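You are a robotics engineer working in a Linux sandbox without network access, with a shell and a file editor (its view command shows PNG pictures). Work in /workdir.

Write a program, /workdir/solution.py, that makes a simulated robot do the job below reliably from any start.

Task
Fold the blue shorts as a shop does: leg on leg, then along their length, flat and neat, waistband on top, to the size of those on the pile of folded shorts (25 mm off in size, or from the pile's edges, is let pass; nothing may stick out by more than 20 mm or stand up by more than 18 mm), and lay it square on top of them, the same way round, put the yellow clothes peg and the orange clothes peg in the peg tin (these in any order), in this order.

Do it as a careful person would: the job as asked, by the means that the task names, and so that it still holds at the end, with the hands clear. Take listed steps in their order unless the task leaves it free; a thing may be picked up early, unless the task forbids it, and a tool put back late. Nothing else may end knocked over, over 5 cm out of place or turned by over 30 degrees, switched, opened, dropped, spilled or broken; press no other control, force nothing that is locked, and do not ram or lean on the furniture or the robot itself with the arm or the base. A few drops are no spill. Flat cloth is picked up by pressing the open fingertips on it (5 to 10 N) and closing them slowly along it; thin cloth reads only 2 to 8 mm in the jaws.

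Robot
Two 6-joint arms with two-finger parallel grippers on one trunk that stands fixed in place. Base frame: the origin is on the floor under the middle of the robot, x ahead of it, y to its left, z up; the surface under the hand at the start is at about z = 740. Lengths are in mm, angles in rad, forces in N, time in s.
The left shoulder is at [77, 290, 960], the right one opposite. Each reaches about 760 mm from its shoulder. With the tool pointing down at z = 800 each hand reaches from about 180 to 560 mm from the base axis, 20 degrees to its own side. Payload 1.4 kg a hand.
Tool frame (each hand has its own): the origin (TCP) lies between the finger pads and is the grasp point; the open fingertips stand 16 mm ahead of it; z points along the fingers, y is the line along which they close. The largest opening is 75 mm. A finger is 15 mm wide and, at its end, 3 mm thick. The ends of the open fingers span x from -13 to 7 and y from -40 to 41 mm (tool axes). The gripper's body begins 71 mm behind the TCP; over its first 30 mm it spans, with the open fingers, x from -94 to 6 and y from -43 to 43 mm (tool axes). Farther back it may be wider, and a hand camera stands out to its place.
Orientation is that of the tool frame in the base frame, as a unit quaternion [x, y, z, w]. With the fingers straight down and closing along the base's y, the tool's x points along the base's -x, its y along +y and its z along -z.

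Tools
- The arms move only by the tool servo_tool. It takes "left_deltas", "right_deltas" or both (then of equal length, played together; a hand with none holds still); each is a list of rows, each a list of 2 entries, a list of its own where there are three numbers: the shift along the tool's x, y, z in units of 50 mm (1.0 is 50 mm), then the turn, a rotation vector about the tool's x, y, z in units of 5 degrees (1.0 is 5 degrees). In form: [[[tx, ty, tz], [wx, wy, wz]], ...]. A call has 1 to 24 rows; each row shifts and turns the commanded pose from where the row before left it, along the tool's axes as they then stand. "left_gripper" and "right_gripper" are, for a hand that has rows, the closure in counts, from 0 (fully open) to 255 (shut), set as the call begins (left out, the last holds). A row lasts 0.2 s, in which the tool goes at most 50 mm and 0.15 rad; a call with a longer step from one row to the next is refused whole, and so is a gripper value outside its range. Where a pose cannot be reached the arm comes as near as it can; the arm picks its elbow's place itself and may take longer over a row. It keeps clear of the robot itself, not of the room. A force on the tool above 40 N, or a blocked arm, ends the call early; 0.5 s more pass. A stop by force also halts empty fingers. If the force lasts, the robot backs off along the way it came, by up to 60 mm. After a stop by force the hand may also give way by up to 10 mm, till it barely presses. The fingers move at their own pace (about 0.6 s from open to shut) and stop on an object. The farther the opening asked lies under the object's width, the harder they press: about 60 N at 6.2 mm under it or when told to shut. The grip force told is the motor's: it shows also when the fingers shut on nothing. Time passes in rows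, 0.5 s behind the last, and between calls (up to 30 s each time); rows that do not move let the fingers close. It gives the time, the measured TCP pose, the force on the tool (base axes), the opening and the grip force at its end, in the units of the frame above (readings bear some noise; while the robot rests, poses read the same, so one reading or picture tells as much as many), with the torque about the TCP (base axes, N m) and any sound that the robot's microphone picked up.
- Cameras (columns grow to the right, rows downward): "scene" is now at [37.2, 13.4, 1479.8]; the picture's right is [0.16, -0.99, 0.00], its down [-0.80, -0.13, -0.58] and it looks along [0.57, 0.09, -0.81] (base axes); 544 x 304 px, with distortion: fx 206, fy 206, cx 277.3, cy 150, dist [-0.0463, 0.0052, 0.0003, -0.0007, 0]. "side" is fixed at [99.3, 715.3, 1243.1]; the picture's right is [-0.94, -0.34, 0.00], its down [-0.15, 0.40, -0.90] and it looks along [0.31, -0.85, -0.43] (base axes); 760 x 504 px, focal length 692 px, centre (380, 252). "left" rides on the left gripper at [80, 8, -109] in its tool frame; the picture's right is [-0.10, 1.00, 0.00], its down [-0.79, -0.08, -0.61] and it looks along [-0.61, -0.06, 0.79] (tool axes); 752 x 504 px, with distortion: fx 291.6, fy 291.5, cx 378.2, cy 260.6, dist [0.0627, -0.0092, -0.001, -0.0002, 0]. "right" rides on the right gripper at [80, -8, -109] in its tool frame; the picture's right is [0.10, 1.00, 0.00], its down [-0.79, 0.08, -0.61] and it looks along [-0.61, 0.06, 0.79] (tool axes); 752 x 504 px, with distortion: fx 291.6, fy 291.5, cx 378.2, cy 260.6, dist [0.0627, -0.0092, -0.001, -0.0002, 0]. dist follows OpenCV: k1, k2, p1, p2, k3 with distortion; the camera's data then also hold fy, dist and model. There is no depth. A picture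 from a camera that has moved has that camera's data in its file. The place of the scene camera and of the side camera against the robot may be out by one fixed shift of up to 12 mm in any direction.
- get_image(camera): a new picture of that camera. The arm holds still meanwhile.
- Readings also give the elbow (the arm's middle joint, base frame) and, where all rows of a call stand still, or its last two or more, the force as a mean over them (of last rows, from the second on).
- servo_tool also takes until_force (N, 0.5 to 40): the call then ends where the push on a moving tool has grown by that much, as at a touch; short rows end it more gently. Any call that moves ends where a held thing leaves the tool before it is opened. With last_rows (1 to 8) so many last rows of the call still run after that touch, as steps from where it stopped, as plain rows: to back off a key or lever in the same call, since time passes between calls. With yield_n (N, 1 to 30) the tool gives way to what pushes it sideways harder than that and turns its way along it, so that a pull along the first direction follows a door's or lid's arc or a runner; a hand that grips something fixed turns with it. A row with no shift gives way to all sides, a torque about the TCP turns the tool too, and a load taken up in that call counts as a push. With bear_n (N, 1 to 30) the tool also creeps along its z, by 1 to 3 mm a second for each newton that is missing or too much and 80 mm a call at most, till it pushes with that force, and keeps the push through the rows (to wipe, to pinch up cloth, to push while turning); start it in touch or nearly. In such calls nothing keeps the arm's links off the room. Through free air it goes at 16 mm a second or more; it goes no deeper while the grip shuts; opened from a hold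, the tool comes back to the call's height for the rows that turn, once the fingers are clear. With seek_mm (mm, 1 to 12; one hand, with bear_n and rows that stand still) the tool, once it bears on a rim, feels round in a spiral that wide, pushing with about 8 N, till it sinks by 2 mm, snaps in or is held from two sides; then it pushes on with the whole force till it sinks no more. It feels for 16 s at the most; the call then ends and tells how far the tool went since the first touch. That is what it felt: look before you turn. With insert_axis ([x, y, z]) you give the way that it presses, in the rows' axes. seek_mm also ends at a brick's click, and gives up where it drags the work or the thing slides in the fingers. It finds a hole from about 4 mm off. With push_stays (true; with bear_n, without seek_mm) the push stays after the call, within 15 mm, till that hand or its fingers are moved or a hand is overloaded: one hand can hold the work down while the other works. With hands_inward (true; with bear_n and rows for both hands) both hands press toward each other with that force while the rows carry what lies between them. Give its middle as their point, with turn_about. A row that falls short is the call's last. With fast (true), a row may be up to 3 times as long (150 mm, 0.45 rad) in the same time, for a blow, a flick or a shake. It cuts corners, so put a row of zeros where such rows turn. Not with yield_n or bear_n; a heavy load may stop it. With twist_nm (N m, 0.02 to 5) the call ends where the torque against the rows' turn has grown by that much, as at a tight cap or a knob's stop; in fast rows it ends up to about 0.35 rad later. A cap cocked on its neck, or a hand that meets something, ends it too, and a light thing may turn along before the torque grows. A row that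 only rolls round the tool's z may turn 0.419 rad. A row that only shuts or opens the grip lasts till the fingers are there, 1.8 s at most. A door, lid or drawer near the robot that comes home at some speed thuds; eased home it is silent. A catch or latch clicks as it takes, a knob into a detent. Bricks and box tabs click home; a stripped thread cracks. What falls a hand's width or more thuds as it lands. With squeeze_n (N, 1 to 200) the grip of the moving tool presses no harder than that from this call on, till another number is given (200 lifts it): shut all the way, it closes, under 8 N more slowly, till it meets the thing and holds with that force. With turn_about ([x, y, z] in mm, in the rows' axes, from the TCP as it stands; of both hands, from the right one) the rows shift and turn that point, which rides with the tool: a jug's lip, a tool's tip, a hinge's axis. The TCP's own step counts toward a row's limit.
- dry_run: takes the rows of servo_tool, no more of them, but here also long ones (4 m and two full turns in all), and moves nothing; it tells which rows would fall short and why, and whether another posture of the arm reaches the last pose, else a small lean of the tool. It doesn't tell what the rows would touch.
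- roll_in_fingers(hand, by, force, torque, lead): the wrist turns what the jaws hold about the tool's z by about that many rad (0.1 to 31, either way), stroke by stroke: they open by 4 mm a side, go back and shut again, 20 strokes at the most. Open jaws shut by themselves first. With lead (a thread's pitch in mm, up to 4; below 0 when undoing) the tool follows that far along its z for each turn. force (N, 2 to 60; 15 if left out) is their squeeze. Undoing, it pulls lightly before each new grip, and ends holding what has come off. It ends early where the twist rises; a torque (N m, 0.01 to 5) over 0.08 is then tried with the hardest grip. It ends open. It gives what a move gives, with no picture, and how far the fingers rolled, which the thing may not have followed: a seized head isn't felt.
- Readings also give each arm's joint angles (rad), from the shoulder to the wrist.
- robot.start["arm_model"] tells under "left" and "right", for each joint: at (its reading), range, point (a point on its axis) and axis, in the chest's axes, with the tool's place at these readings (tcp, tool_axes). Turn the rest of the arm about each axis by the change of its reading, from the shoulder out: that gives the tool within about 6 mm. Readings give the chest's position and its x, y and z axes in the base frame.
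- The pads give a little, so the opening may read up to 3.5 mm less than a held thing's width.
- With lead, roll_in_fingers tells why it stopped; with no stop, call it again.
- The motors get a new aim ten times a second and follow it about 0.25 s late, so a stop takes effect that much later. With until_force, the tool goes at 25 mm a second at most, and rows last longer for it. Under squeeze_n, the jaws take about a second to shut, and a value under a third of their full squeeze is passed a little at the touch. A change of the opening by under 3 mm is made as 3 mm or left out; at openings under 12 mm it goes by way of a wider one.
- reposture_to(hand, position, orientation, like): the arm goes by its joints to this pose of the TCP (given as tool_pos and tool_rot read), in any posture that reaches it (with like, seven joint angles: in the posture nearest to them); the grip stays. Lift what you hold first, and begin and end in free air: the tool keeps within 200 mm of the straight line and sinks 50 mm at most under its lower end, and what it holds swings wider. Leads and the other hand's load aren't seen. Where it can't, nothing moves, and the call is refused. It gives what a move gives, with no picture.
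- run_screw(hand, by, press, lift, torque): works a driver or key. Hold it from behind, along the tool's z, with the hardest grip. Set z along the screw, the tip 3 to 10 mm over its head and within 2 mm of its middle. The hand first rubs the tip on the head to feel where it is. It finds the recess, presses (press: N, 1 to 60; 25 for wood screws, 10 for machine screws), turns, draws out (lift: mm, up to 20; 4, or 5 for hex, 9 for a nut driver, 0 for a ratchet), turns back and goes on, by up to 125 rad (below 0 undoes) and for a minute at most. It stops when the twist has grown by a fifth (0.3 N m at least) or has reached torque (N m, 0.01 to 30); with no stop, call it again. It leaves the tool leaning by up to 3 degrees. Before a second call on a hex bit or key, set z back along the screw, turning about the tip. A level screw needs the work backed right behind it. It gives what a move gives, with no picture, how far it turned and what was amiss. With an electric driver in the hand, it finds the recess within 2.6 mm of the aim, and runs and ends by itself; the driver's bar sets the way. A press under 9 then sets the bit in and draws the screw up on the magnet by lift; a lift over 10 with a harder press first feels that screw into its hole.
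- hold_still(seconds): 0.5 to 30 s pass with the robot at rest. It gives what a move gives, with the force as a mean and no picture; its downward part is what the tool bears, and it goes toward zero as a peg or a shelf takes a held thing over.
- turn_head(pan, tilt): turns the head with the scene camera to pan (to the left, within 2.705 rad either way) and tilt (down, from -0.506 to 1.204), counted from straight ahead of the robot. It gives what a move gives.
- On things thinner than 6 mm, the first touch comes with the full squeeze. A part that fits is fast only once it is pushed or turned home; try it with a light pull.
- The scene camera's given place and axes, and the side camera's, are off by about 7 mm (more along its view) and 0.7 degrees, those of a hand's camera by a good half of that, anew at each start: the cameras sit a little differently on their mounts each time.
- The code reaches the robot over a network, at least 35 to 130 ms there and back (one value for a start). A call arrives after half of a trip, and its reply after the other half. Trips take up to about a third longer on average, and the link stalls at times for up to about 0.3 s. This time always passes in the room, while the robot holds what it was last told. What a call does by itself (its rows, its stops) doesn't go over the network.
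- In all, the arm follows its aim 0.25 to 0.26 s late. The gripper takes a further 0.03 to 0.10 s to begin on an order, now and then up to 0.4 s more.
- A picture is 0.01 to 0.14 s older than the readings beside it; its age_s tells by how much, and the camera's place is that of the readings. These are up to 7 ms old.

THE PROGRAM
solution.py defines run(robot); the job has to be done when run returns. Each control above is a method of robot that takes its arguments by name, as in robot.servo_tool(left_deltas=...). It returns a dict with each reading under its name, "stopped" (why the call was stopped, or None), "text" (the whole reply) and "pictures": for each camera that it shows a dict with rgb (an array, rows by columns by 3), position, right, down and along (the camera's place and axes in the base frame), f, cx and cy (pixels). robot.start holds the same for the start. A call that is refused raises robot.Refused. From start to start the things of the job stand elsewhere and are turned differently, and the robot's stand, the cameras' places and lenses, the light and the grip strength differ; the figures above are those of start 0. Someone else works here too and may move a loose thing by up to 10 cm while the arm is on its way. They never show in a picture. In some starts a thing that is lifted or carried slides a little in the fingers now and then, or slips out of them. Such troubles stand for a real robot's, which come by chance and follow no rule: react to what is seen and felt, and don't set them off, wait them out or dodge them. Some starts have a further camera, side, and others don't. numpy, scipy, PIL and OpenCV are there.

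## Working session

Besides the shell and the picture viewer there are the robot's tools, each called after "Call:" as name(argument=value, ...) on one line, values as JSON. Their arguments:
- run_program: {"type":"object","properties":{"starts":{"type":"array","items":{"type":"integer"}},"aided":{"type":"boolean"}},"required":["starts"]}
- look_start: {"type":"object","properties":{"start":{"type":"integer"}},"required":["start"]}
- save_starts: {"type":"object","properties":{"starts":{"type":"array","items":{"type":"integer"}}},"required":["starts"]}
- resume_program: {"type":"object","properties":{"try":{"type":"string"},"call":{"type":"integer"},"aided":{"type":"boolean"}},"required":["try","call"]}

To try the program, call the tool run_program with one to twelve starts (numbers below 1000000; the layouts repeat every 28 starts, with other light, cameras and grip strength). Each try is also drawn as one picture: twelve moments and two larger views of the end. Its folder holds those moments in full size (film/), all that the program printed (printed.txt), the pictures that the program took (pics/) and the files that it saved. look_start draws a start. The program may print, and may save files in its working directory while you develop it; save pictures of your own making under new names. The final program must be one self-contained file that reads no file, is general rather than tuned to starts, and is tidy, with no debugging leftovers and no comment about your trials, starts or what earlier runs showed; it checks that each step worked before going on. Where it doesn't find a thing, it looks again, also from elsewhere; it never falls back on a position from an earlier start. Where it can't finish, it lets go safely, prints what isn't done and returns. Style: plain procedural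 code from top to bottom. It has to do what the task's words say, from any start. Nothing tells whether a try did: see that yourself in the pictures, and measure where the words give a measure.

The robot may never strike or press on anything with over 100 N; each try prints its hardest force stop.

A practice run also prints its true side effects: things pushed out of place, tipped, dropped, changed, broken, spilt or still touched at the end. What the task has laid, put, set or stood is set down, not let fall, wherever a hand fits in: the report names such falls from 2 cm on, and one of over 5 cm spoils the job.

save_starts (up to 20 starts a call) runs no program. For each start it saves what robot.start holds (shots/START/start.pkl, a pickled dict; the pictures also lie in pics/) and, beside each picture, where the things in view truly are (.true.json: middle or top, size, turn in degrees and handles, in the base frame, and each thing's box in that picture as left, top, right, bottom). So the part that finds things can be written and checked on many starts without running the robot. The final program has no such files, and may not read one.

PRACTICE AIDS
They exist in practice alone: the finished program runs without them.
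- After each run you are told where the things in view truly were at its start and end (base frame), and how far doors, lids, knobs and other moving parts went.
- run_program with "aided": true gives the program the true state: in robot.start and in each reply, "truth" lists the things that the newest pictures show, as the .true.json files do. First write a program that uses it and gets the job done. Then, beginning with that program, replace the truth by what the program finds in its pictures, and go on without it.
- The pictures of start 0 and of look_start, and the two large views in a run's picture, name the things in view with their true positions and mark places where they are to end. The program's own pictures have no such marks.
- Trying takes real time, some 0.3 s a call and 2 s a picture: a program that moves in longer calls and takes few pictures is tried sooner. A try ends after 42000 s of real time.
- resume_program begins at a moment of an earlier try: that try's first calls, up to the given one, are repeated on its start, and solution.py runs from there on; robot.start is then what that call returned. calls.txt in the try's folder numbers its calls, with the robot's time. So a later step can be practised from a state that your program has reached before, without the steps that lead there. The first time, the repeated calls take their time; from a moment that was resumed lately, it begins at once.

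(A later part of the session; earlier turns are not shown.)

```bash
cd /workdir/dev; cp sol.py sol_059.py; wc sol.py; sed -n 1,400p sol.py
```

```text
  966  5714 43565 sol.py
"""Fold the blue shorts, lay them on the pile, then put both clothes pegs in the tin.

Lengths are in mm and angles in degrees. A hand's pose is (fingertip point, rotation matrix).
A flat thing's frame is (x, y, heading); within it u runs away from the robot and v to the left.
"""
import re

import cv2
import numpy as np
from scipy.optimize import least_squares
from scipy.spatial.transform import Rotation, Slerp

LEFT, RIGHT = HANDS = ('left', 'right')
TIP = np.array([0, 0, 14.0])
ARM_BASE = {LEFT: np.array([60, 300, 960.0]), RIGHT: np.array([60, -300, 960.0])}
JOINT_LOW = np.array([-1.536, 0.035, -1.536, 0.035, -2.059])
JOINT_HIGH = np.array([2.059, 3.054, 1.536, 3.107, 2.059])
HEAD_VIEWS = ((0.3, 1.05), (-0.25, 1.1), (0.6, 0.95))
TABLE_AREA = (120, 1000, -700, 800)

TABLE_Z, CLOTH_Z, HALVED_Z, PILE_EDGE_Z, PILE_Z, RIM_Z, PLATFORM_Z = 740, 744, 748, 766, 772, 790, 860
TIN_RADIUS, PEG_LENGTH = 52, 76
# Outlines: the shorts from the middle of the hem line, the pile from its near left corner.
LEG = [(187, 0), (172, 14), (150, 20), (0, 36), (0, 316), (170, 299), (190, 286), (260, 275),
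       (300, 264), (340, 248), (380, 230), (435, 200), (484, 195), (477, 0)]
FLAT_SHORTS = LEG + [(u, -v) for u, v in LEG[-2:0:-1]]
LEG_ON_LEG = [(u, -v) for u, v in LEG]
PILE = [(1, -5), (120, 0), (273, 2), (269, -60), (272, -188), (235, -192), (201, -212), (199, -280),
        (178, -303), (60, -294), (25, -286), (-1, -272)]
FOLD_U = 210  # from the hem to the cross fold
FLAP_LENGTH = 250  # from the fingertips to the waistband's edge, once laid out
# The swing that lays the hanging shorts out: (u from the farthest hold, height over the pile), 0.2 s apart.
SWING = ((-56, 361), (-129, 337), (-258, 356), (-165, 352), (-53, 359), (-5, 238), (-11, 104), (-45, 72))

state = {}


class Failed(Exception):
    """A step could not be done."""


# ---------------------------------------------------------------- geometry

def turn(axis, angle):
    return Rotation.from_euler(axis, angle, degrees=True).as_matrix()


def downward(heading, tilt=0):
    """Fingers down, leaning by tilt toward heading; the camera is on the opposite side."""
    return turn('z', heading) @ turn('y', 180 - tilt)


def point(frame, u, v, z):
    return np.array([frame[0], frame[1], z]) + turn('z', frame[2]) @ [u, v, 0]


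def within(frame, points):
    """The (u, v) of base-frame points."""
    return (np.asarray(points)[..., :2] - frame[:2]) @ turn('z', frame[2])[:2, :2]


def reachable(hand, pose, stretch=495):
    """Whether the arm takes this pose, off its joint limits and with the wrist within stretch."""
    tip, rot = pose
    wrist = tip - 180.3 * rot[:, 2] - 44.1 * rot[:, 0] - ARM_BASE[hand]
    out = np.array([*wrist[:2], 0]) / np.hypot(*wrist[:2])
    pitch = (np.arctan2(rot[:, 2] @ out, rot[2, 2]) + np.pi / 2) % (2 * np.pi) - np.pi / 2
    r, z = wrist @ out - 20 - 74 * np.sin(pitch), wrist[2] - 74 * np.cos(pitch)
    if not 20 < np.hypot(r, z) <= stretch:
        return False
    upper, lower = 264, 252.2
    bend = np.arccos((r * r + z * z - upper ** 2 - lower ** 2) / (2 * upper * lower))
    shoulder = np.arctan2(r, z) - np.arctan2(lower * np.sin(bend), upper + lower * np.cos(bend))
    elbow = bend + np.arctan2(60, 245)
    swivel = np.arccos(np.clip(np.cross(out, rot[:, 2])[2], -1, 1))
    across = np.cos(pitch) * out - [0, 0, np.sin(pitch)]
    roll = np.arctan2(rot[:, 0] @ np.cross(rot[:, 2], across), rot[:, 0] @ across)
    joints = np.array([shoulder, elbow, pitch - shoulder - elbow, swivel, roll])
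    return bool(((joints > JOINT_LOW + 0.05) & (joints < JOINT_HIGH - 0.05)).all())


def leaning(hand, tip, heading):
    """The most upright rotation with this heading in which the hand reaches the point."""
    out = np.degrees(np.arctan2(*(tip - ARM_BASE[hand])[1::-1]))
    for lean in range(0, 65, 5):
        rot = turn('z', out) @ turn('y', -lean) @ turn('z', -out) @ downward(heading)
        if reachable(hand, (tip, rot), 490):
            break
    return rot


# ---------------------------------------------------------------- moving

def read(hand):
    """The hand's pose as its motors tell it."""
    rot = Rotation.from_quat(state['reading'][hand + '_tool_rot']).as_matrix()
    return np.array(state['reading'][hand + '_tool_pos']) + rot @ TIP, rot


def as_true(hand, pose):
    offset, skew = state['hand error'][hand]
    return pose[0] + offset, pose[1] @ skew


def as_read(hand, pose):
    offset, skew = state['hand error'][hand]
    return pose[0] - offset, pose[1] @ skew.T


def fingertips(hand):
    return as_true(hand, read(hand))[0]


def opening(hand):
    return state['reading'][hand + '_grip_width']


def apart(a, b):
    """Distance and angle (rad) between two poses."""
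    shift = max(np.linalg.norm(b[0] - a[0]), np.linalg.norm(b[0] - a[0] - (b[1] - a[1]) @ TIP))
    return shift, Rotation.from_matrix(a[1].T @ b[1]).magnitude()


def rows_along(start, poses):
    rows = []
    for (p, r), (q, s) in zip([start] + poses, poses):
        shift = r.T @ (q - s @ TIP - p + r @ TIP)
        spin = Rotation.from_matrix(r.T @ s).as_rotvec(degrees=True)
        rows.append([(shift / 50).tolist(), (spin / 5).tolist()])
    return rows


def row_poses(paths, step):
    """Each hand's aims on the way through its poses, at most step mm apart."""
    step_angle = min(0.44, step * 0.003) if step > 50 else 0.145
    poses = {hand: [state['aim'][hand]] for hand in paths}
    for goals in zip(*paths.values()):
        goals = [as_read(hand, goal) for hand, goal in zip(paths, goals)]
        gaps = [apart(poses[hand][-1], goal) for hand, goal in zip(paths, goals)]
        count = int(max(max(d / step, a / step_angle) for d, a in gaps)) + 1
        for hand, (q, s) in zip(paths, goals):
            p, r = poses[hand][-1]
            rotations = Slerp([0, count], Rotation.from_matrix([r, s]))
            poses[hand] += [(p + (q - p) * k / count, rotations(k).as_matrix()) for k in range(1, count + 1)]
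    return {hand: poses[hand][1:] for hand in paths}


def deltas(poses):
    return {hand + '_deltas': rows_along(state['aim'][hand], poses[hand][:24]) for hand in poses}


def follow(paths, step=30, grip=None, **options):
    """Lead each hand through its poses. False if the robot stopped or fell short, which ends a call."""
    poses = row_poses(paths, step)
    if step > 50:
        options['fast'] = True
    if grip is not None:
        options.update({hand + '_gripper': int(round(255 * (1 - min(grip, 75) / 75))) for hand in paths})
    while all(poses.values()):
        reply = state['reading'] = state['robot'].servo_tool(**deltas(poses), **options)
        short = re.findall(r'(\w+) hand out of reach.*?row (\d+).*?short by ([\d.]+) mm and ([\d.]+)', reply['text'])
        rows = min([24] + [int(row) for _, row, _, _ in short])
        far_off = [hand for hand, _, mm, rad in short if float(mm) > 15 or float(rad) > 0.06]
        for hand in paths:
            state['aim'][hand] = read(hand) if reply['stopped'] or hand in far_off else poses[hand][:rows][-1]
            poses[hand] = poses[hand][rows:]
        if reply['stopped'] or short:
            print('Move cut short:', reply['stopped'] or 'out of reach')
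            return False
    return True


def go(goals, step=30, **options):
    return follow({hand: [pose] for hand, pose in goals.items()}, step, **options)


def aim_of(hand, shifted_by=0):
    tip, rot = as_true(hand, state['aim'][hand])
    return tip + shifted_by, rot


def shift(hands, by, step=20, **options):
    return go({hand: aim_of(hand, by) for hand in hands}, step, **options)


def set_fingers(hands, width, **options):
    shift(hands, 0, grip=width, **options)


def settle(hand, goal, tries=1):
    """The soft arm rests off its aim: move the aim until the fingertips are at the goal."""
    for _ in range(tries):
        error = goal - fingertips(hand)
        if np.linalg.norm(error) > 2.5:
            shift([hand], np.clip(error, -25, 25), 8)


def come_down_to(goals):
    """Reach the goals from above, so that the joints' friction does not bend the further way down."""
    for attempt in range(4):
        errors = {hand: goal - fingertips(hand) for hand, goal in goals.items()}
        aims = {hand: aim_of(hand, error) for hand, error in errors.items() if not attempt or np.hypot(*error[:2]) > 3}
        if aims:
            follow({hand: [(p + [0, 0, 35], r), (p, r)] for hand, (p, r) in aims.items()}, 12)


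def stand_aside(hands=HANDS):
    """Take the hands out of the scene camera's view of the table."""
    aside = {LEFT: (np.array([300, 480, 950.0]), downward(45)),
             RIGHT: (np.array([220, -520, 1000.0]), downward(20, 10))}
    state['hand error'].update({hand: (np.zeros(3), np.eye(3)) for hand in hands})
    follow({hand: [aside[hand]] * 3 for hand in hands}, 100)
    for hand in hands:
        if np.any(np.array(apart(aside[hand], read(hand))) > (25, 0.1)):
            tip, rot = aside[hand]
            state['reading'] = state['robot'].reposture_to(hand=hand, position=(tip - rot @ TIP).tolist(),
                                                           orientation=Rotation.from_matrix(rot).as_quat().tolist())
            state['aim'][hand] = aside[hand]


def press(poses, width, depth):
    """Set the open fingertips on the cloth and aim depth below it, which presses with about 10 N."""
    go({hand: (p + [0, 0, 50], r) for hand, (p, r) in poses.items()}, grip=width)
    come_down_to({hand: p + [0, 0, 20] for hand, (p, _) in poses.items()})
    go({hand: aim_of(hand, [0, 0, p[2] - depth - fingertips(hand)[2]]) for hand, (p, _) in poses.items()}, 15)


def pinch(hands):
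    """Close slowly along the cloth, then hold it firmly."""
    set_fingers(hands, 0, squeeze_n=5)
    set_fingers(hands, 0, squeeze_n=200)


# ---------------------------------------------------------------- pictures

def corrected(picture, camera):
    """The picture with its camera's place corrected and its colours balanced on the robot's own grey."""
    axes = np.array([picture['right'], picture['down'], picture['along']])
    error = state['camera error'][camera]
    position = picture['position'] + (error if camera == 'scene' else error @ axes)
    rgb = picture['rgb'].astype(np.float32) + 1
    picture = dict(picture, rgb=rgb, position=position, axes=axes)
    grey = top_view(picture, PLATFORM_Z, (70, 150, -200, 200), 4.0)[0] if camera == 'scene' else rgb[400:480, 300:450]
    warmth, yellowness = tints(grey)
    rgb *= np.exp([-np.nanmedian(warmth), 0, np.nanmedian(yellowness) + 0.03])
    table = coloured(rgb, 'table') > 0
    rgb *= 100 / (np.median(rgb[..., 1][table]) if table.mean() > 0.03 else 105)
    return picture


def look(camera):
    return corrected(state['robot'].get_image(camera=camera)['pictures'][camera], camera)


def pixel(picture, points):
    x, y, depth = np.moveaxis((points - picture['position']) @ picture['axes'].T, -1, 0)
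    x, y = x / np.maximum(depth, 1), y / np.maximum(depth, 1)
    k1, k2, p1, p2, k3 = picture.get('dist', np.zeros(5))
    r2 = x * x + y * y
    gain = 1 + k1 * r2 + k2 * r2 ** 2 + k3 * r2 ** 3
    column = picture['f'] * (x * gain + 2 * p1 * x * y + p2 * (r2 + 2 * x * x)) + picture['cx']
    row = picture.get('fy', picture['f']) * (y * gain + 2 * p2 * x * y + p1 * (r2 + 2 * y * y)) + picture['cy']
    return np.where(((r2 < 3.2) & (depth > 1))[..., None], np.stack([column, row], -1), -9)


def top_view(picture, z, area, step, frame=(0, 0, 0)):
    """The colours (NaN where unseen) and the (u, v) of a grid on the level plane at z."""
    u, v = np.meshgrid(np.arange(area[0], area[1], step), np.arange(area[2], area[3], step), indexing='ij')
    points = np.dstack([u, v, 0 * u]) @ turn('z', frame[2]).T + [frame[0], frame[1], z]
    pixels = pixel(picture, points).astype(np.float32)
    return cv2.remap(picture['rgb'], pixels, None, cv2.INTER_LINEAR, borderValue=[np.nan] * 3), np.dstack([u, v])


def around(place, radius):
    return place[0] - radius, place[0] + radius, place[1] - radius, place[1] + radius


def tints(rgb):
    return np.log(rgb[..., 0] / rgb[..., 1]), np.log(rgb[..., 1] / rgb[..., 2])


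def coloured(rgb, colour):
    """Which pixels have the colour."""
    warmth, yellowness = tints(rgb)
    tests = {'blue': (warmth < -0.09) & (warmth + yellowness < -0.2),
             'red': (warmth > 0.32) & (yellowness < 0.2),
             'yellow': (warmth < 0.33) & (yellowness > 0.4),
             'orange': (warmth > 0.4) & (yellowness > 0.2),
             'tin': (abs(warmth - 0.04) < 0.06) & (abs(yellowness - 0.17) < 0.11) & (rgb[..., 1] > 60),
             'robot': (abs(warmth + 0.02) < 0.08) & (abs(yellowness + 0.03) < 0.09) & (rgb[..., 1] < 110),
             'table': (abs(warmth - 0.18) < 0.07) & (abs(yellowness - 0.13) < 0.1)}
    return (tests[colour] & (rgb.max(-1) > 20)).astype(np.uint8)


def patches(mask):
    """The mask's outer contours as (row, column) arrays, the largest first."""
    contours = cv2.findContours(mask, cv2.RETR_EXTERNAL, cv2.CHAIN_APPROX_NONE)[0]
    return [c[:, 0, ::-1] for c in sorted(contours, key=cv2.contourArea, reverse=True)]


# ---------------------------------------------------------------- finding things

def cloth_edge(picture, colour, z, area=TABLE_AREA, step=2.0):
    """Points round the largest patch of the colour, and which of them are its real edge."""
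    rgb, xy = top_view(picture, z, area, step)
    found = patches(cv2.morphologyEx(coloured(rgb, colour), cv2.MORPH_OPEN, np.ones((3, 3))))
    if not found:
        return np.zeros((0, 2)), np.zeros(0, bool)
    hidden = cv2.morphologyEx(coloured(rgb, 'robot') | np.isnan(rgb[..., 0]), cv2.MORPH_OPEN, np.ones((5, 5)))
    cells = tuple(found[0][::2].T)
    return xy[cells], cv2.dilate(hidden, np.ones((7, 7)))[cells] == 0


def off_outline(points, outline):
    corners = np.array(outline, float)
    sides = np.roll(corners, -1, 0) - corners
    offsets = points[:, None] - corners
    along = np.clip((offsets * sides).sum(-1) / (sides * sides).sum(-1), 0, 1)
    return np.linalg.norm(offsets - along[..., None] * sides, axis=-1).min(1)


def find_cloth(picture, colour, z, outline, free_scale=False):
    """Frame, scale and edge points of the cloth with this outline, or None."""
    edge, real = cloth_edge(picture, colour, z)
    if real.sum() < 120:
        return None

    def gaps(q):
        return off_outline(within(q, edge[real]) / (q[3] / 500 if free_scale else 1), outline)

    q = np.array([*(edge.min(0) + edge.max(0) - np.min(outline, 0) - np.max(outline, 0)) / 2, 0, 500])
    for tolerance in (20, 4):
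        q = least_squares(gaps, q, loss='cauchy', f_scale=tolerance, x_scale=[1, 1, 0.2, 1], max_nfev=40).x
    return (q[:3], q[3] / 500, edge) if (gaps(q) < 15).mean() > 0.6 and abs(q[3] - 500) < 40 else None


def find_flat_shorts(picture):
    return find_cloth(picture, 'blue', CLOTH_Z, FLAT_SHORTS, free_scale=True)


def find_halved_shorts(picture):
    return find_cloth(picture, 'blue', HALVED_Z, LEG_ON_LEG)


def find_pile(picture):
    return find_cloth(picture, 'red', PILE_EDGE_Z, PILE)


def find_peg(picture, colour, area=TABLE_AREA, step=2.0):
    """Frame of the bright, slim patch of the colour that is most like a peg, or None."""
    rgb, xy = top_view(picture, TABLE_Z + 9, area, step)
    mask = cv2.morphologyEx(coloured(rgb, colour), cv2.MORPH_CLOSE, np.ones((int(8 / step) | 1,) * 2))
    best, least = None, 2.5
    for patch in patches(mask)[:12]:
        points = xy[tuple(patch.T)].astype(np.float32)
        hull = cv2.convexHull(points)
        if cv2.contourArea(hull) < 500:
            continue
        moments = cv2.moments(hull)
        heading = np.degrees(np.arctan2(2 * moments['mu11'], moments['mu20'] - moments['mu02'])) / 2
        local = within(np.array([0, 0, heading]), points)
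        length, width = np.ptp(local, axis=0)
        middle = (local.min(0) + local.max(0)) / 2
        frame = np.array([*point((0, 0, heading), *middle, 0)[:2], heading])
        u, v = np.moveaxis(abs(within(frame, xy)), -1, 0)
        inside = (u < length / 2) & (v < width / 2)
        ring = (u < length / 2 + 14) & (v < width / 2 + 14) & ~inside
        bright = np.nanpercentile(rgb[inside][:, 0], 85)
        cost = (abs(length - 78) / 20 + max(width - 30, 0) / 6 + max(170 - bright, 0) / 25
                + 2 * (1 - coloured(rgb[ring], 'table').mean()))
        if cost < least:
            best, least = frame, cost
    return best


def find_tin(picture, area=TABLE_AREA, step=2.0):
    """Middle of the tin, from its silhouette on the plane of its rim, or None."""
    rgb, xy = top_view(picture, RIM_Z, area, step)
    tin, pegs = coloured(rgb, 'tin'), coloured(rgb, 'yellow') | coloured(rgb, 'orange')
    reach = np.ones((int(44 / step) | 1,) * 2)
    # A peg inside hides part of the tin and tints what is near it.
    tin |= cv2.morphologyEx(tin, cv2.MORPH_CLOSE, reach) & cv2.dilate(pegs, reach)
    evidence = np.where(tin, 1, -coloured(rgb, 'table').astype(np.float32))
    eye = picture['position']
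    shrink = (eye[2] - RIM_Z) / (eye[2] - TABLE_Z)
    angles = np.linspace(0, 2 * np.pi, 48)
    rim = TIN_RADIUS * np.stack([np.cos(angles), np.sin(angles)], -1)
    place, half = xy.mean((0, 1)), int(85 / step)
    for _ in range(3):
        foot = (0.94 * rim + place - eye[:2]) * shrink + eye[:2] - place
        body = np.zeros((2 * half + 1,) * 2, np.uint8)
        cv2.fillConvexPoly(body, cv2.convexHull(np.int32(np.round(np.vstack([rim, foot])[:, ::-1] / step + half))), 1)
        ring = cv2.dilate(body, cv2.getStructuringElement(cv2.MORPH_ELLIPSE, (int(28 / step) | 1,) * 2)) - body
        scores = [cv2.filter2D(evidence, -1, k / np.float32(k.sum()), borderType=cv2.BORDER_CONSTANT)
                  for k in (body, ring)]
        score = np.minimum(scores[0], 0.5 + scores[0] / 2) - 0.6 * scores[1]
        best = np.unravel_index(score.argmax(), score.shape)
        place = xy[best]
    return place if scores[0][best] > 0.35 and scores[1][best] < -0.15 else None
```

```bash
cd /workdir/dev; sed -n 400,970p sol.py
```

```text
def search(find, name):
    """Look for a thing with the scene camera, from other head poses if need be."""
    for view in (HEAD_VIEWS[0],) + HEAD_VIEWS:
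        if view != state['head']:
            state['robot'].turn_head(pan=view[0], tilt=view[1])
            state['head'] = view
        found = find(look('scene'))
        if found is not None:
            return found
        stand_aside()
    raise Failed('cannot find ' + name)


# ---------------------------------------------------------------- calibrating

def align_hand_camera(hand):
    """With blue cloth behind the open fingers, put the camera where it sees their tips in place."""
    picture = look(hand)
    tip, rot = read(hand)
    misses = []
    for side in (-1, 1):
        expected = pixel(picture, tip + rot @ [4.3, side * (opening(hand) / 2 + 2), 2])
        column, row = np.round(expected).astype(int) - 25
        rows, columns = np.nonzero(coloured(picture['rgb'][row:row + 60, column:column + 51], 'blue') == 0)
        if len(rows) and rows.min() > 0:
            misses.append([column + columns[rows < rows.min() + 3].mean(), row + rows.min()] - expected)
    if len(misses) == 2 and np.linalg.norm(misses[0] - misses[1]) < 10:
        depth = (tip - picture['position']) @ picture['axes'][2]
        state['camera error'][hand][:2] -= np.mean(misses, 0) * depth / picture['f']


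def edge_view(hand, colour, z):
    """The hand's pose, its camera's place, and weighted rays from there to the edge of the cloth."""
    picture = look(hand)
    tip, rot = read(hand)
    edge, real = cloth_edge(picture, colour, z, around(tip, 400), 1.5)
    points = np.column_stack([edge, np.full(len(edge), z)])
    rays = points - picture['position']
    lengths = np.linalg.norm(rays, axis=1)
    weights = 250 * abs(rays[:, 2]) / lengths ** 2
    usable = real & (weights > 0.15)
    if colour == 'red':
        # The thick pile shows its true outline only from above, and only ahead of the fingers.
        usable &= (abs(rays[:, 2]) > 0.56 * lengths) & (pixel(picture, points)[:, 1] < pixel(picture, tip)[1] - 25)
    return tip, rot, picture['position'], rays[usable], weights[usable]


def locate_hand(hand, views, z, outline, frame, doubt):
    """Learn how the hand truly stands from its views of a known outline. Doubt is its likely offset."""
    count = sum(len(view[-1]) for view in views)
    if count < 40:
        return False

    def gaps(q):
        parts = []
        for tip, rot, eye, rays, weights in views:
            skew = rot @ Rotation.from_rotvec(q[3:], degrees=True).as_matrix() @ rot.T
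            eye, rays = tip + q[:3] + skew @ (eye - tip), rays @ skew.T
            parts.append(off_outline(within(frame, eye + rays * (z - eye[2]) / rays[:, 2:]), outline) * weights)
        return np.concatenate(parts)

    def misfit(q, tolerance):
        robust = tolerance * np.sqrt(np.log1p((gaps(q) / tolerance) ** 2))
        return np.concatenate([robust * np.sqrt(30 * len(views) / count), q / [*doubt, 2.2, 2.2, 2.2]])

    q = np.zeros(6)
    for tolerance in (20, 6, 2):
        q = least_squares(misfit, q, args=(tolerance,), x_scale=[4, 4, 4, 1, 1, 1], max_nfev=40).x
    if (gaps(q) < 4).mean() < 0.6 or np.linalg.norm(q[:3]) > 55 or np.linalg.norm(q[3:]) > 10:
        return False
    state['hand error'][hand] = q[:3], Rotation.from_rotvec(q[3:], degrees=True).as_matrix()
    return True


def locate_from(stations, width, colour, z, outline, frame, doubt):
    """Take the hands through these poses and locate them there, else from higher up and farther back."""
    views = {hand: [] for hand in stations[0]}
    for poses in stations:
        go(poses, 100, grip=width)
        lost = list(poses)
        for _ in range(3):
            set_fingers(lost, width)
            for hand in tuple(lost):
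                seen = views[hand] + [edge_view(hand, colour, z)]
                if locate_hand(hand, seen, z, outline, frame, doubt):
                    views[hand] = seen
                    lost.remove(hand)
            if not lost:
                break
            shift(lost, np.array([-25, 0, 30]), 45)
    return all(views.values())


# ---------------------------------------------------------------- leg on leg

def hem_in_view(frame):
    rgb, _ = top_view(look('scene'), TABLE_Z, (-16, -6, -280, 280), 2.0, frame)
    return coloured(rgb, 'table').mean() > 0.5


def slide_shorts_out(frame):
    """Press on the shorts with both hands and slide them away from the robot's platform."""
    slide = np.array([max(243 - frame[0], 30), 0, 0])
    spots = {LEFT: point(frame, 400, 165, CLOTH_Z), RIGHT: point(frame, 400, -165, CLOTH_Z)}
    poses = {hand: (spot, leaning(hand, spot + slide, 0)) for hand, spot in spots.items()}
    go({hand: (p + [-40, 0, 150], r) for hand, (p, r) in poses.items()}, 100)
    press(poses, 75, 15)
    shift(HANDS, slide, 15)
    shift(HANDS, np.array([-20, 0, 110]), 45)
    stand_aside()


def survey_flat_shorts():
    """Their frame, once they lie clear of the platform. Their size tells the scene camera's height."""
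    scale = search(find_flat_shorts, 'the flat blue shorts')[1]
    height = state['robot'].start['pictures']['scene']['position'][2] - CLOTH_Z
    state['camera error']['scene'][2] += height * (1 / scale - 1)
    for slides_left in (2, 1, 0):
        frame = search(find_flat_shorts, 'the flat blue shorts')[0]
        if hem_in_view(frame) or not slides_left:
            return frame
        slide_shorts_out(frame)


def pinch_hem(frame, rot):
    """Gather the left leg's hem near its corner. One finger starts off the edge, so that both plies come along."""
    for u, least in ((18, 2.9), (18, 2.9), (24, 2.9), (14, 0.7), (28, 0.7)):
        press({LEFT: (point(frame, u, 280, CLOTH_Z), rot)}, 54, 12)
        pinch([LEFT])
        if opening(LEFT) > least:
            return
        set_fingers([LEFT], 54)
        shift([LEFT], np.array([0, 0, 55]), 45)
    raise Failed('cannot pinch the hem')


def across_rotation(frame, u, z, roll, stretch):
    """The least tilt, and its rotation, in which the left hand reaches the far leg's outer edge."""
    for tilt in (0, 10, 15, 20, 25, 30, 35):
        rot = downward(frame[2] - 90, tilt)
        if reachable(LEFT, as_read(LEFT, (point(frame, u, -296, z), rot @ turn('x', roll))), stretch):
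            break
    return tilt, rot


def smooth_hem(frame):
    """The pinched corner stays standing. Spread the fingers behind it: the lower holds, the other strokes."""
    rot = across_rotation(frame, 100, 790, 7, 498)[1]
    for u in (100, 68):
        press({LEFT: (point(frame, u, -290, HALVED_Z), rot @ turn('x', 7))}, 18, 14)
        start = fingertips(LEFT)
        for width, back in ((37, 17), (56, 25), (75, 34)):
            shift([LEFT], (start + turn('z', frame[2]) @ [-back, 4, 0] - fingertips(LEFT)) * [1, 1, 0], grip=width)
        go({LEFT: (aim_of(LEFT)[0], rot @ turn('x', -4))})
        # Slacken the arm before it rises, or it would drag the cloth along.
        follow({LEFT: [(fingertips(LEFT) + [0, 0, up], aim_of(LEFT)[1]) for up in (0, 60)]}, 20)


def locate_at_hem(frame, tilt):
    """The left hand's errors where it will let go and where it will pinch, or None."""
    go({LEFT: (point(frame, 70, 170, 820), downward(frame[2]))}, 100, grip=40)
    set_fingers([LEFT], 40)
    align_hand_camera(LEFT)
    errors = []
    for v, rot in ((-295, downward(frame[2] - 90, tilt)), (285, downward(frame[2] + 90, tilt))):
        go({LEFT: (point(frame, 50, 0, 850), downward(frame[2]))}, 100)
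        pose = point(frame, 35, v, 805), rot
        if not locate_from([{LEFT: pose}], 40, 'blue', CLOTH_Z, FLAT_SHORTS, frame, (12, 12, 8)):
            go({LEFT: (point(frame, 50, 0, 950), downward(frame[2]))}, 100)
            return None
        errors.append(state['hand error'][LEFT])
    return errors


def fold_leg_on_leg():
    for _ in range(3):
        frame = survey_flat_shorts()
        heading, tilt = frame[2], across_rotation(frame, 85, 790, 0, 492)[0]
        errors = locate_at_hem(frame, tilt)
        if errors:
            break
        stand_aside()
    else:
        raise Failed('the hand camera does not see the hem where it should be')
    state['camera error']['scene'][:2] -= (errors[0][0] + errors[1][0])[:2] / 2

    # A low arc that bulges forward keeps the leg taut, so that it lands without pleats.
    pinch_hem(frame, downward(heading + 90, tilt))
    end = point(frame, 50, -within(frame, fingertips(LEFT))[1] - 2, CLOTH_Z + 38)
    state['hand error'][LEFT] = errors[0]
    start = aim_of(LEFT)[0]
    arc = []
    for s in np.linspace(0, 1, 25)[1:]:
        tip = start + (end - start) * s + turn('z', heading) @ [80 * np.sin(np.pi * s) ** 0.8, 0, 0]
        tip[2] = CLOTH_Z + np.interp(s, [0, 0.04, 0.1, 0.17, 0.25, 0.42, 0.93, 1], [0, 36, 59, 69, 69, 56, 54, 44])
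        arc.append((tip, downward(heading + 90 - 180 * min(1, 2 * s) ** 0.8, tilt * abs(2 * s - 1))))
    follow({LEFT: arc}, 149)
    settle(LEFT, end, 2)
    shift([LEFT], np.array([0, 0, CLOTH_Z + 12 - fingertips(LEFT)[2]]), 12)
    set_fingers([LEFT], 30)
    shift([LEFT], np.array([0, 0, 65]))
    smooth_hem(frame)
    go({LEFT: (np.array([330, 200, 950.0]), downward(-40, 10))}, 100)
    stand_aside()


# ---------------------------------------------------------------- along the length, onto the pile

def holding(frame, u, z, pitch, right_tilt):
    """Both hands' poses on a line across the frame, the fingers pitched forward by pitch.

    The right hand is tilted only as far as its reach needs, to keep its camera over the cloth.
    The left turns with the pitch to point along its arm, which lets it reach farthest.
    """
    forward = turn('y', -pitch)
    rots = {LEFT: turn('z', -np.interp(pitch, [60, 90], [0, 12])) @ forward @ downward(-90, 33),
            RIGHT: forward @ downward(85, right_tilt)}
    return {hand: (point(frame, u, state['grips'][hand], z), turn('z', frame[2]) @ rots[hand]) for hand in HANDS}


def sagged(waypoints):
    return {hand: [(w[hand][0] + state['sag'][hand], w[hand][1]) for w in waypoints] for hand in HANDS}


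def carry(waypoints, step):
    return follow(sagged(waypoints), step)


def over_pile(pile, u, z, pitch, right_tilt=-8, stretch=506):
    """Holding poses within reach: the left hand may pitch more and the right less, else u is cut short."""
    def reaches(hand, pose):
        return reachable(hand, as_read(hand, (pose[0] + state['sag'][hand], pose[1])), stretch)

    for u in np.arange(u, u - 300, -4):
        lefts = [holding(pile, u, z, p, right_tilt)[LEFT] for p in np.arange(pitch, 91, 5)]
        left = next((pose for pose in lefts if reaches(LEFT, pose)), None)
        if left:
            rights = [holding(pile, u, z, p, right_tilt)[RIGHT] for p in np.arange(pitch, 25, -5)]
            return {LEFT: left, RIGHT: next((pose for pose in rights if reaches(RIGHT, pose)), rights[0])}
    raise Failed('the pile is out of reach')


def allow_for_sag(poses, axes):
    """Add what the hands miss the poses by to their later aims, sideways alike for both."""
    misses = np.array([poses[hand][0] - fingertips(hand) for hand in HANDS])
    misses[:, 1] = misses[:, 1].mean()
    for hand, miss in zip(HANDS, misses):
        state['sag'][hand] = np.clip(state['sag'][hand] + miss * axes, -60, 60)


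def pinch_across(fold, tilt, hands):
    """Gather both legs in each of the hands. The opening tells one leg from two; with one, try farther in."""
    for attempts_left in (3, 2, 1, 0):
        spots = holding(fold, 0, HALVED_Z - 2, 0, tilt)
        press({hand: spots[hand] for hand in hands}, 75, 13)
        for hand in hands:
            missing = 9 - state['reading'][hand + '_wrist_force'][2]
            if missing > 1:
                shift([hand], np.array([0, 0, -min(3 * missing, 18)]))
        pinch(hands)
        hands = [hand for hand in hands if opening(hand) < 5.5]
        if not hands or not attempts_left:
            break
        set_fingers(hands, 75)
        for hand in hands:
            state['grips'][hand] += {LEFT: -10, RIGHT: 14}[hand]
    if min(map(opening, HANDS)) < 1:
        raise Failed('cannot pinch the shorts across')


def lift_halved_shorts(pile):
    """Lift them by their cross fold, so that waist and hem hang down side by side."""
    frame, _, edge = search(find_halved_shorts, 'the shorts lying leg on leg')
    outline = cv2.approxPolyDP(edge.astype(np.float32), 2, True)[:, 0]
    local = within(frame, edge)
    crease = np.median(local[(abs(local[:, 0] - 225) < 25) & (local[:, 1] > -100), 1])
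    fold = np.array([*point(frame, FOLD_U, crease, 0)[:2], frame[2]])
    state['grips'] = {LEFT: -25, RIGHT: -242}
    state['sag'] = {hand: np.zeros(3) for hand in HANDS}

    # Locate the empty hands over the pile, in the posture in which they will lay the shorts down.
    stations = [over_pile(pile, 20, z, 50, 0) for z in (890, 830)]
    if not locate_from(stations, 10, 'red', PILE_EDGE_Z, PILE, pile, (6, 6, 12)):
        print('The hand cameras did not both match the pile.')
    errors_at_pile = dict(state['hand error'])
    go(stations[0], 100)

    state['hand error'].update({hand: (np.zeros(3), np.eye(3)) for hand in HANDS})
    tilt = next((t for t in (15, 20, 25, 30) if reachable(RIGHT, holding(fold, 0, 835, 0, t)[RIGHT])), 35)
    if not locate_from([holding(fold, 0, 835, 0, tilt)], 75, 'blue', HALVED_Z, outline, np.zeros(3), (2.5, 8, 5)):
        print('The hand cameras did not both match the shorts.')
    weak = HANDS
    for attempts_left in (2, 1, 0):
        pinch_across(fold, tilt, weak)
        # Pinching draws the hands together. Aiming them a little too far apart keeps the fold taut.
        middle = within(fold, (fingertips(LEFT) + fingertips(RIGHT)) / 2)[1]
        half = (state['grips'][LEFT] - state['grips'][RIGHT]) / 2 + 3
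        state['grips'] = {LEFT: middle + half, RIGHT: middle - half}
        carry([holding(fold, 0, 800, 0, tilt), holding(fold, 0, 880, 12, tilt - 2)], 40)
        weak = [hand for hand in HANDS if opening(hand) < 4.3]
        if not weak or not attempts_left:
            break
        carry([holding(fold, 0, 760, 0, tilt)], 30)
        set_fingers(weak, 75)
    carry([holding(fold, 0, 950, 25, tilt - 5), holding(fold - [0, 110, 0], 0, 1090, 45, tilt - 15)], 40)
    state['hand error'].update(errors_at_pile)


def lay_out(pile, veer):
    """Swing the hanging ends out over the pile's far edge, then draw the fold back to its near edge.

    Holding the right hand back by veer sends the ends farther to the right.
    """
    far = within(pile, over_pile(pile, max(165, 545 - pile[0]), 962, 85)[LEFT][0])[0]

    def swung(u, height, stretch=506):
        return over_pile(pile, far + u, PILE_Z + height, np.interp(height, [70, 200, 300], [70, 85, 90]), 2, stretch)

    ready = swung(*SWING[0])
    carry([ready] * 4, 40)
    allow_for_sag(ready, [1, 1, 1])
    # The left arm has no reach left to make up for trailing, so the right keeps level with it.
    state['sag'][RIGHT][0] -= state['sag'][LEFT][0] + veer
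    state['sag'][LEFT][0] = 0
    carry([ready] * 5, 40)
    for stretch in range(506, 470, -6):
        path = [swung(u, height, stretch) for u, height in SWING[1:]]
        if 'every row is in reach' in state['robot'].dry_run(**deltas(row_poses(sagged(path), 149)))['text']:
            break
    carry(path, 149)
    for u, height, pitch in ((min(far - 50, 75), 55, 55), (28, 30, 50)):
        poses = over_pile(pile, u, PILE_Z + height, pitch)
        carry([poses], 20)
        allow_for_sag(poses, [1, 1, 1])


def blue_over_pile(pile):
    """Where the scene camera sees blue at the packet's height, and that grid's u and v."""
    rgb, uv = top_view(look('scene'), PILE_Z + 16, (-80, 420, -420, 120), 2.0, pile)
    return cv2.morphologyEx(coloured(rgb, 'blue'), cv2.MORPH_OPEN, np.ones((3, 3))) > 0, uv[:, 0, 0], uv[0, :, 1]


def measure_waistband(blue, u, v):
    """The u of its edge (median and least; the hidden lower ply adds 10 mm) and the v of its left end."""
    left = np.percentile(np.where(blue, v, -420).max(1)[(u > 205) & (u < 245)], 70)
    edge = np.where(blue, u[:, None] + 10, -80).max(0)[abs(v - np.clip(left, -60, 60) + 95) < 70]
    return np.median(edge), edge.min(), left


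def fold_onto_pile():
    pile = search(find_pile, 'the pile of folded shorts')[0]
    lift_halved_shorts(pile)
    veer = 0
    for least, leeway in ((263, 45), (252, np.inf), (-np.inf, np.inf)):
        seen = find_pile(look('scene'))
        if seen is not None and np.linalg.norm(seen[0][:2] - pile[:2]) > 15:
            pile = seen[0]
        if min(map(opening, HANDS)) < 1:
            raise Failed('the shorts slipped out of the fingers')
        lay_out(pile, veer)
        waist, shortest, left = measure_waistband(*blue_over_pile(pile))
        print(f'Laid out: waistband at {waist:.0f} (least {shortest:.0f}), left edge at {left:.0f}.')
        if min(waist, shortest + 10) > least and abs(left) < leeway:
            break
        veer += np.clip(0.8 * left, -20, 20)
        state['sag'] = {hand: sag * [0, 1, 0] for hand, sag in state['sag'].items()}
        carry([over_pile(pile, 40, 900, 70), over_pile(pile, 40, 1080, 85)], 35)

    # Share any odd length between the pile's near and far edge. Drawing one hand back farther than the
    # other turns the waistband's left end onto the pile's edge.
    extra = waist - within(pile, (fingertips(LEFT) + fingertips(RIGHT)) / 2)[0] - FLAP_LENGTH
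    middle, twist = 14 - np.clip(0.7 * extra, -10, 14), np.clip(0.4 * (left + 2), -15, 15)
    ends = {LEFT: middle + twist, RIGHT: middle - twist}
    down = {hand: over_pile(pile, min(u, 32), PILE_Z + 11, 48, 5)[hand] for hand, u in ends.items()}
    carry([down], 12)
    for _ in range(2):
        allow_for_sag(down, [1, 1, 0.3])
        carry([down], 12)
    set_fingers(HANDS, 22)
    shift(HANDS, turn('z', pile[2]) @ [-45, 0, 55], 15)
    shift(HANDS, np.array([-30, 0, 90]), 45)
    stand_aside()
    waist, shortest, left = measure_waistband(*blue_over_pile(pile))
    print(f'On the pile: waistband at {waist:.0f} (least {shortest:.0f}), left edge at {left:.0f}.')
    return abs(waist - PILE[2][0]) < 25 and waist - shortest < 25 and abs(left) < 25


# ---------------------------------------------------------------- the pegs

def peg_pose(peg, z):
    """Fingers across the peg, leaning back near the platform and forward near the pile."""
    heading = (peg[2] + 90) % 180 - 90
    if peg[0] < 235:
        heading = np.clip(heading, -35, 35)
    options = [(point((*peg[:2], h), -15, 0, z), downward(h, tilt))
               for tilt in (12 if peg[0] > 320 else -6, 25) for h in (heading, heading - np.copysign(180, heading))]
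    return next(((tip, rot) for tip, rot in options if reachable(RIGHT, (np.array([*tip[:2], 800]), rot))), options[0])


def holds_peg():
    """Only a peg keeps the fingers at this opening."""
    return 10 < opening(RIGHT) < 30


def peg_view(peg, z):
    """As for the grip, but far enough ahead for the hand camera to see past the platform."""
    tip, rot = peg_pose(peg, z)
    return np.maximum(tip, [255, -np.inf, 0]), rot


def peg_ahead(picture, colour):
    """From the fingertips to the middle of the peg between them, judged by the end that the camera sees."""
    tip, rot = read(RIGHT)
    heading = np.degrees(np.arctan2(-rot[1, 0], -rot[0, 0]))
    rgb, uv = top_view(picture, tip[2] + 15, (-80, 20, -20, 20), 1.0, (*tip[:2], heading))
    along = uv[coloured(rgb, colour) > 0][:, 0]
    ahead = np.clip(np.percentile(along, 1) + PEG_LENGTH / 2, -35, 30) if len(along) > 100 else 4
    return ahead, turn('z', heading)[:, 0]


def pick_up_peg(colour, peg):
    """Gives the height of the fingertips at the grip, or None if the peg is not in the hand."""
    go({RIGHT: peg_view(peg, 880)}, 100, grip=45)
    for _ in range(4):
        go({RIGHT: peg_view(peg, 820)}, 100)
        seen = find_peg(look(RIGHT), colour, around(peg, 170), 1.0)
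        if seen is None:
            return None
        peg, moved = seen, np.linalg.norm(seen[:2] - peg[:2])
        if moved < 35:
            break
    go({RIGHT: peg_view(peg, 780)})
    seen = find_peg(look(RIGHT), colour, around(peg, 100), 1.0)
    if seen is not None and np.linalg.norm(seen[:2] - peg[:2]) > 20:
        return None
    goal = peg_pose(peg if seen is None else seen, 772)[0]
    for attempts_left in (2, 1, 0):
        settle(RIGHT, goal, 3)
        shift([RIGHT], np.array([0, 0, -36]), 8)
        ahead, direction = peg_ahead(look(RIGHT), colour)
        if ahead > -10 or not attempts_left:
            break
        goal += ahead * direction
        shift([RIGHT], np.array([0, 0, 36]))
    set_fingers([RIGHT], 0, squeeze_n=25)
    z = fingertips(RIGHT)[2]
    tip, rot = state['aim'][RIGHT]
    return z if holds_peg() and go({RIGHT: (np.array([*tip[:2], z + 42]), rot)}, 20) and holds_peg() else None


def lies_in_tin(picture, colour, tin):
    rgb, xy = top_view(picture, TABLE_Z + 14, around(tin, 50), 1.0)
    return coloured(rgb, colour)[np.linalg.norm(xy - tin, axis=-1) < 42].sum() > 250


def lower_peg(z):
    """Lower the fingertips slowly to z. Gives by how much they miss the way straight down."""
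    start = fingertips(RIGHT)
    shift([RIGHT], np.array([0, 0, z - start[2]]), 3)
    return fingertips(RIGHT) - [*start[:2], z]


def release_peg():
    """The fingers shut again on the way up, to catch on nothing."""
    set_fingers([RIGHT], 33)
    shift([RIGHT], np.array([0, 0, 35]), 8)
    shift([RIGHT], np.array([0, 0, 55]), 15, grip=7)
    set_fingers([RIGHT], 0)


def set_peg_in_tin(colour, tin, z, side):
    """Carry the peg low, lift it over the rim and let go just above the tin's floor."""
    rot = downward(0, 8 if tin[0] > 320 else -6)
    here, held = state['aim'][RIGHT]
    way = np.array([*(tin - here[:2]), 0])
    rise = here + way * max(0, 1 - 125 / np.linalg.norm(way))
    if not follow({RIGHT: [(rise, held), (np.array([*rise[:2], z + 80]), held), (np.array([*tin, z + 80]), rot)]}, 45):
        return False
    for _ in range(4):
        picture = look(RIGHT)
        seen = find_tin(picture, around(tin, 170), 1.0)
        if seen is None or not holds_peg():
            return False
        if np.linalg.norm(seen - tin) < 25:
            break
        tin = seen
        go({RIGHT: (np.array([*tin, z + 80]), rot)})
    goal = np.array([seen[0] - peg_ahead(picture, colour)[0] - 11, seen[1] + side, z + 66])
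    for attempts_left in (2, 1, 0):
        come_down_to({RIGHT: goal})
        over = state['aim'][RIGHT]
        miss = lower_peg(z + 15)
        if miss[2] < 14 or not attempts_left:
            break
        # An end of the peg has caught on the rim, which swings the soft wrist toward that end.
        go({RIGHT: over}, 15)
        goal[:2] -= np.clip(miss[0], -8, 8), (goal[1] - seen[1]) / 2
    release_peg()
    return not holds_peg() and lies_in_tin(look(RIGHT), colour, seen)


def put_peg_away(colour, side):
    for _ in range(5):
        tin = search(find_tin, 'the peg tin')
        if lies_in_tin(look('scene'), colour, tin):
            return True
        peg = search(lambda picture: find_peg(picture, colour), f'the {colour} peg')
        z = pick_up_peg(colour, peg)
        above = state['aim'][RIGHT]
        done = z is not None and set_peg_in_tin(colour, tin, z, side)
        if holds_peg():
            go({RIGHT: (above[0] + [0, 0, 40], above[1])})
            lower_peg((z or TABLE_Z) + 5)
            release_peg()
        shift([RIGHT], np.array([0, 0, max(890 - fingertips(RIGHT)[2], 0)]), 45)
        stand_aside([RIGHT])
        if done or lies_in_tin(look('scene'), colour, tin):
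            return True
    return False


def pegs_in_order():
    """The peg nearer to the tin goes first, so that neither is carried over the other."""
    picture = look('scene')
    tin, yellow, orange = find_tin(picture), find_peg(picture, 'yellow'), find_peg(picture, 'orange')
    if any(thing is None for thing in (tin, yellow, orange)):
        return 'yellow', 'orange'
    nearer = np.linalg.norm(yellow[:2] - tin) < np.linalg.norm(orange[:2] - tin)
    return ('yellow', 'orange') if nearer else ('orange', 'yellow')


# ---------------------------------------------------------------- the job

def let_go():
    """Lower whatever is still held, open the fingers and take the hands away."""
    busy = [hand for hand in HANDS if 1 < opening(hand) < 25]
    if busy:
        shift(busy, np.array([0, 0, min(0, 755 - min(fingertips(hand)[2] for hand in busy))]), until_force=18)
    set_fingers(HANDS, 35)
    shift(HANDS, np.array([0, 0, 90]))
    stand_aside()


def fold_shorts():
    fold_leg_on_leg()
    return fold_onto_pile()


def carry_out(name, step, *arguments):
    try:
        print('Done:' if step(*arguments) else 'Not done:', name)
    except (Failed, state['robot'].Refused) as reason:
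        print(f'Not done: {name} ({reason})')
        let_go()


def run(robot):
    state.update({'robot': robot, 'reading': robot.start, 'head': None,
                  'camera error': {camera: np.zeros(3) for camera in ('scene', *HANDS)},
                  'hand error': {hand: (np.zeros(3), np.eye(3)) for hand in HANDS}})
    state['aim'] = {hand: read(hand) for hand in HANDS}
    stand_aside()
    carry_out('the blue shorts folded square on the pile', fold_shorts)
    for colour, side in zip(pegs_in_order(), (-10, 13)):
        carry_out(f'the {colour} peg in the tin', put_peg_away, colour, side)
```

```bash
cd /workdir/dev; awk 'length>120' sol.py | wc -l; cp sol.py ../solution.py; python -m pyflakes ../solution.py 2>&1 | head; cat ev.py; ls /workdir; ls /workdir/runs 2>/dev/null | tail -3
```

```text
0
python3.13: No module named pyflakes
"""ev.py runs... : the packet's extents in the pile's true frame, from the true points"""
import sys,re,glob,ast,numpy as np
R=[]
for d in sorted(sum([glob.glob(f'/workdir/runs/{a}_start*') for a in sys.argv[1:]],[])):
    try: t=open(d+'/log.txt').read()
    except: continue
    r=re.findall(r'REP top (\S+) (\[.*\])\n +box (\[\[.*?\]\])',t)
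    if not r: continue
    s=int(d.split('start')[1]); top=float(r[-1][0]); own=np.array(ast.literal_eval(r[-1][1])); P=np.vstack([own,ast.literal_eval(r[-1][2])])
    e=np.array([P[:,0].min(),P[:,0].max()-278,P[:,1].max(),P[:,1].min()+317]); z=np.array([e[1]-e[0],e[2]-e[3]])
    bad=(abs(e)>25).any() or (abs(z)>25).any() or top>808
    R.append([*e,*z,top]); print(f'{d.split("/")[-1][:3]} {s:4d} L{s%28:<2d} near %4d far %4d left %4d right %4d | len %4d wid %4d | top %d'%(*e,*z,top),'waist2-1 %4d %4d'%tuple(own[2,:2]-own[3,:2]),'hem %4d %4d | %4d %4d'%(*own[0,:2],*own[1,:2]),'n=%d'%(len(r)-1),'BAD' if bad else '')
print('median',np.median(R,0),'mad',1.48*np.median(abs(R-np.median(R,0)),0).round())
__pycache__
dev
pics
runs
shots
solution.py
start0
view
059_start721
059_start724
059_start727
```

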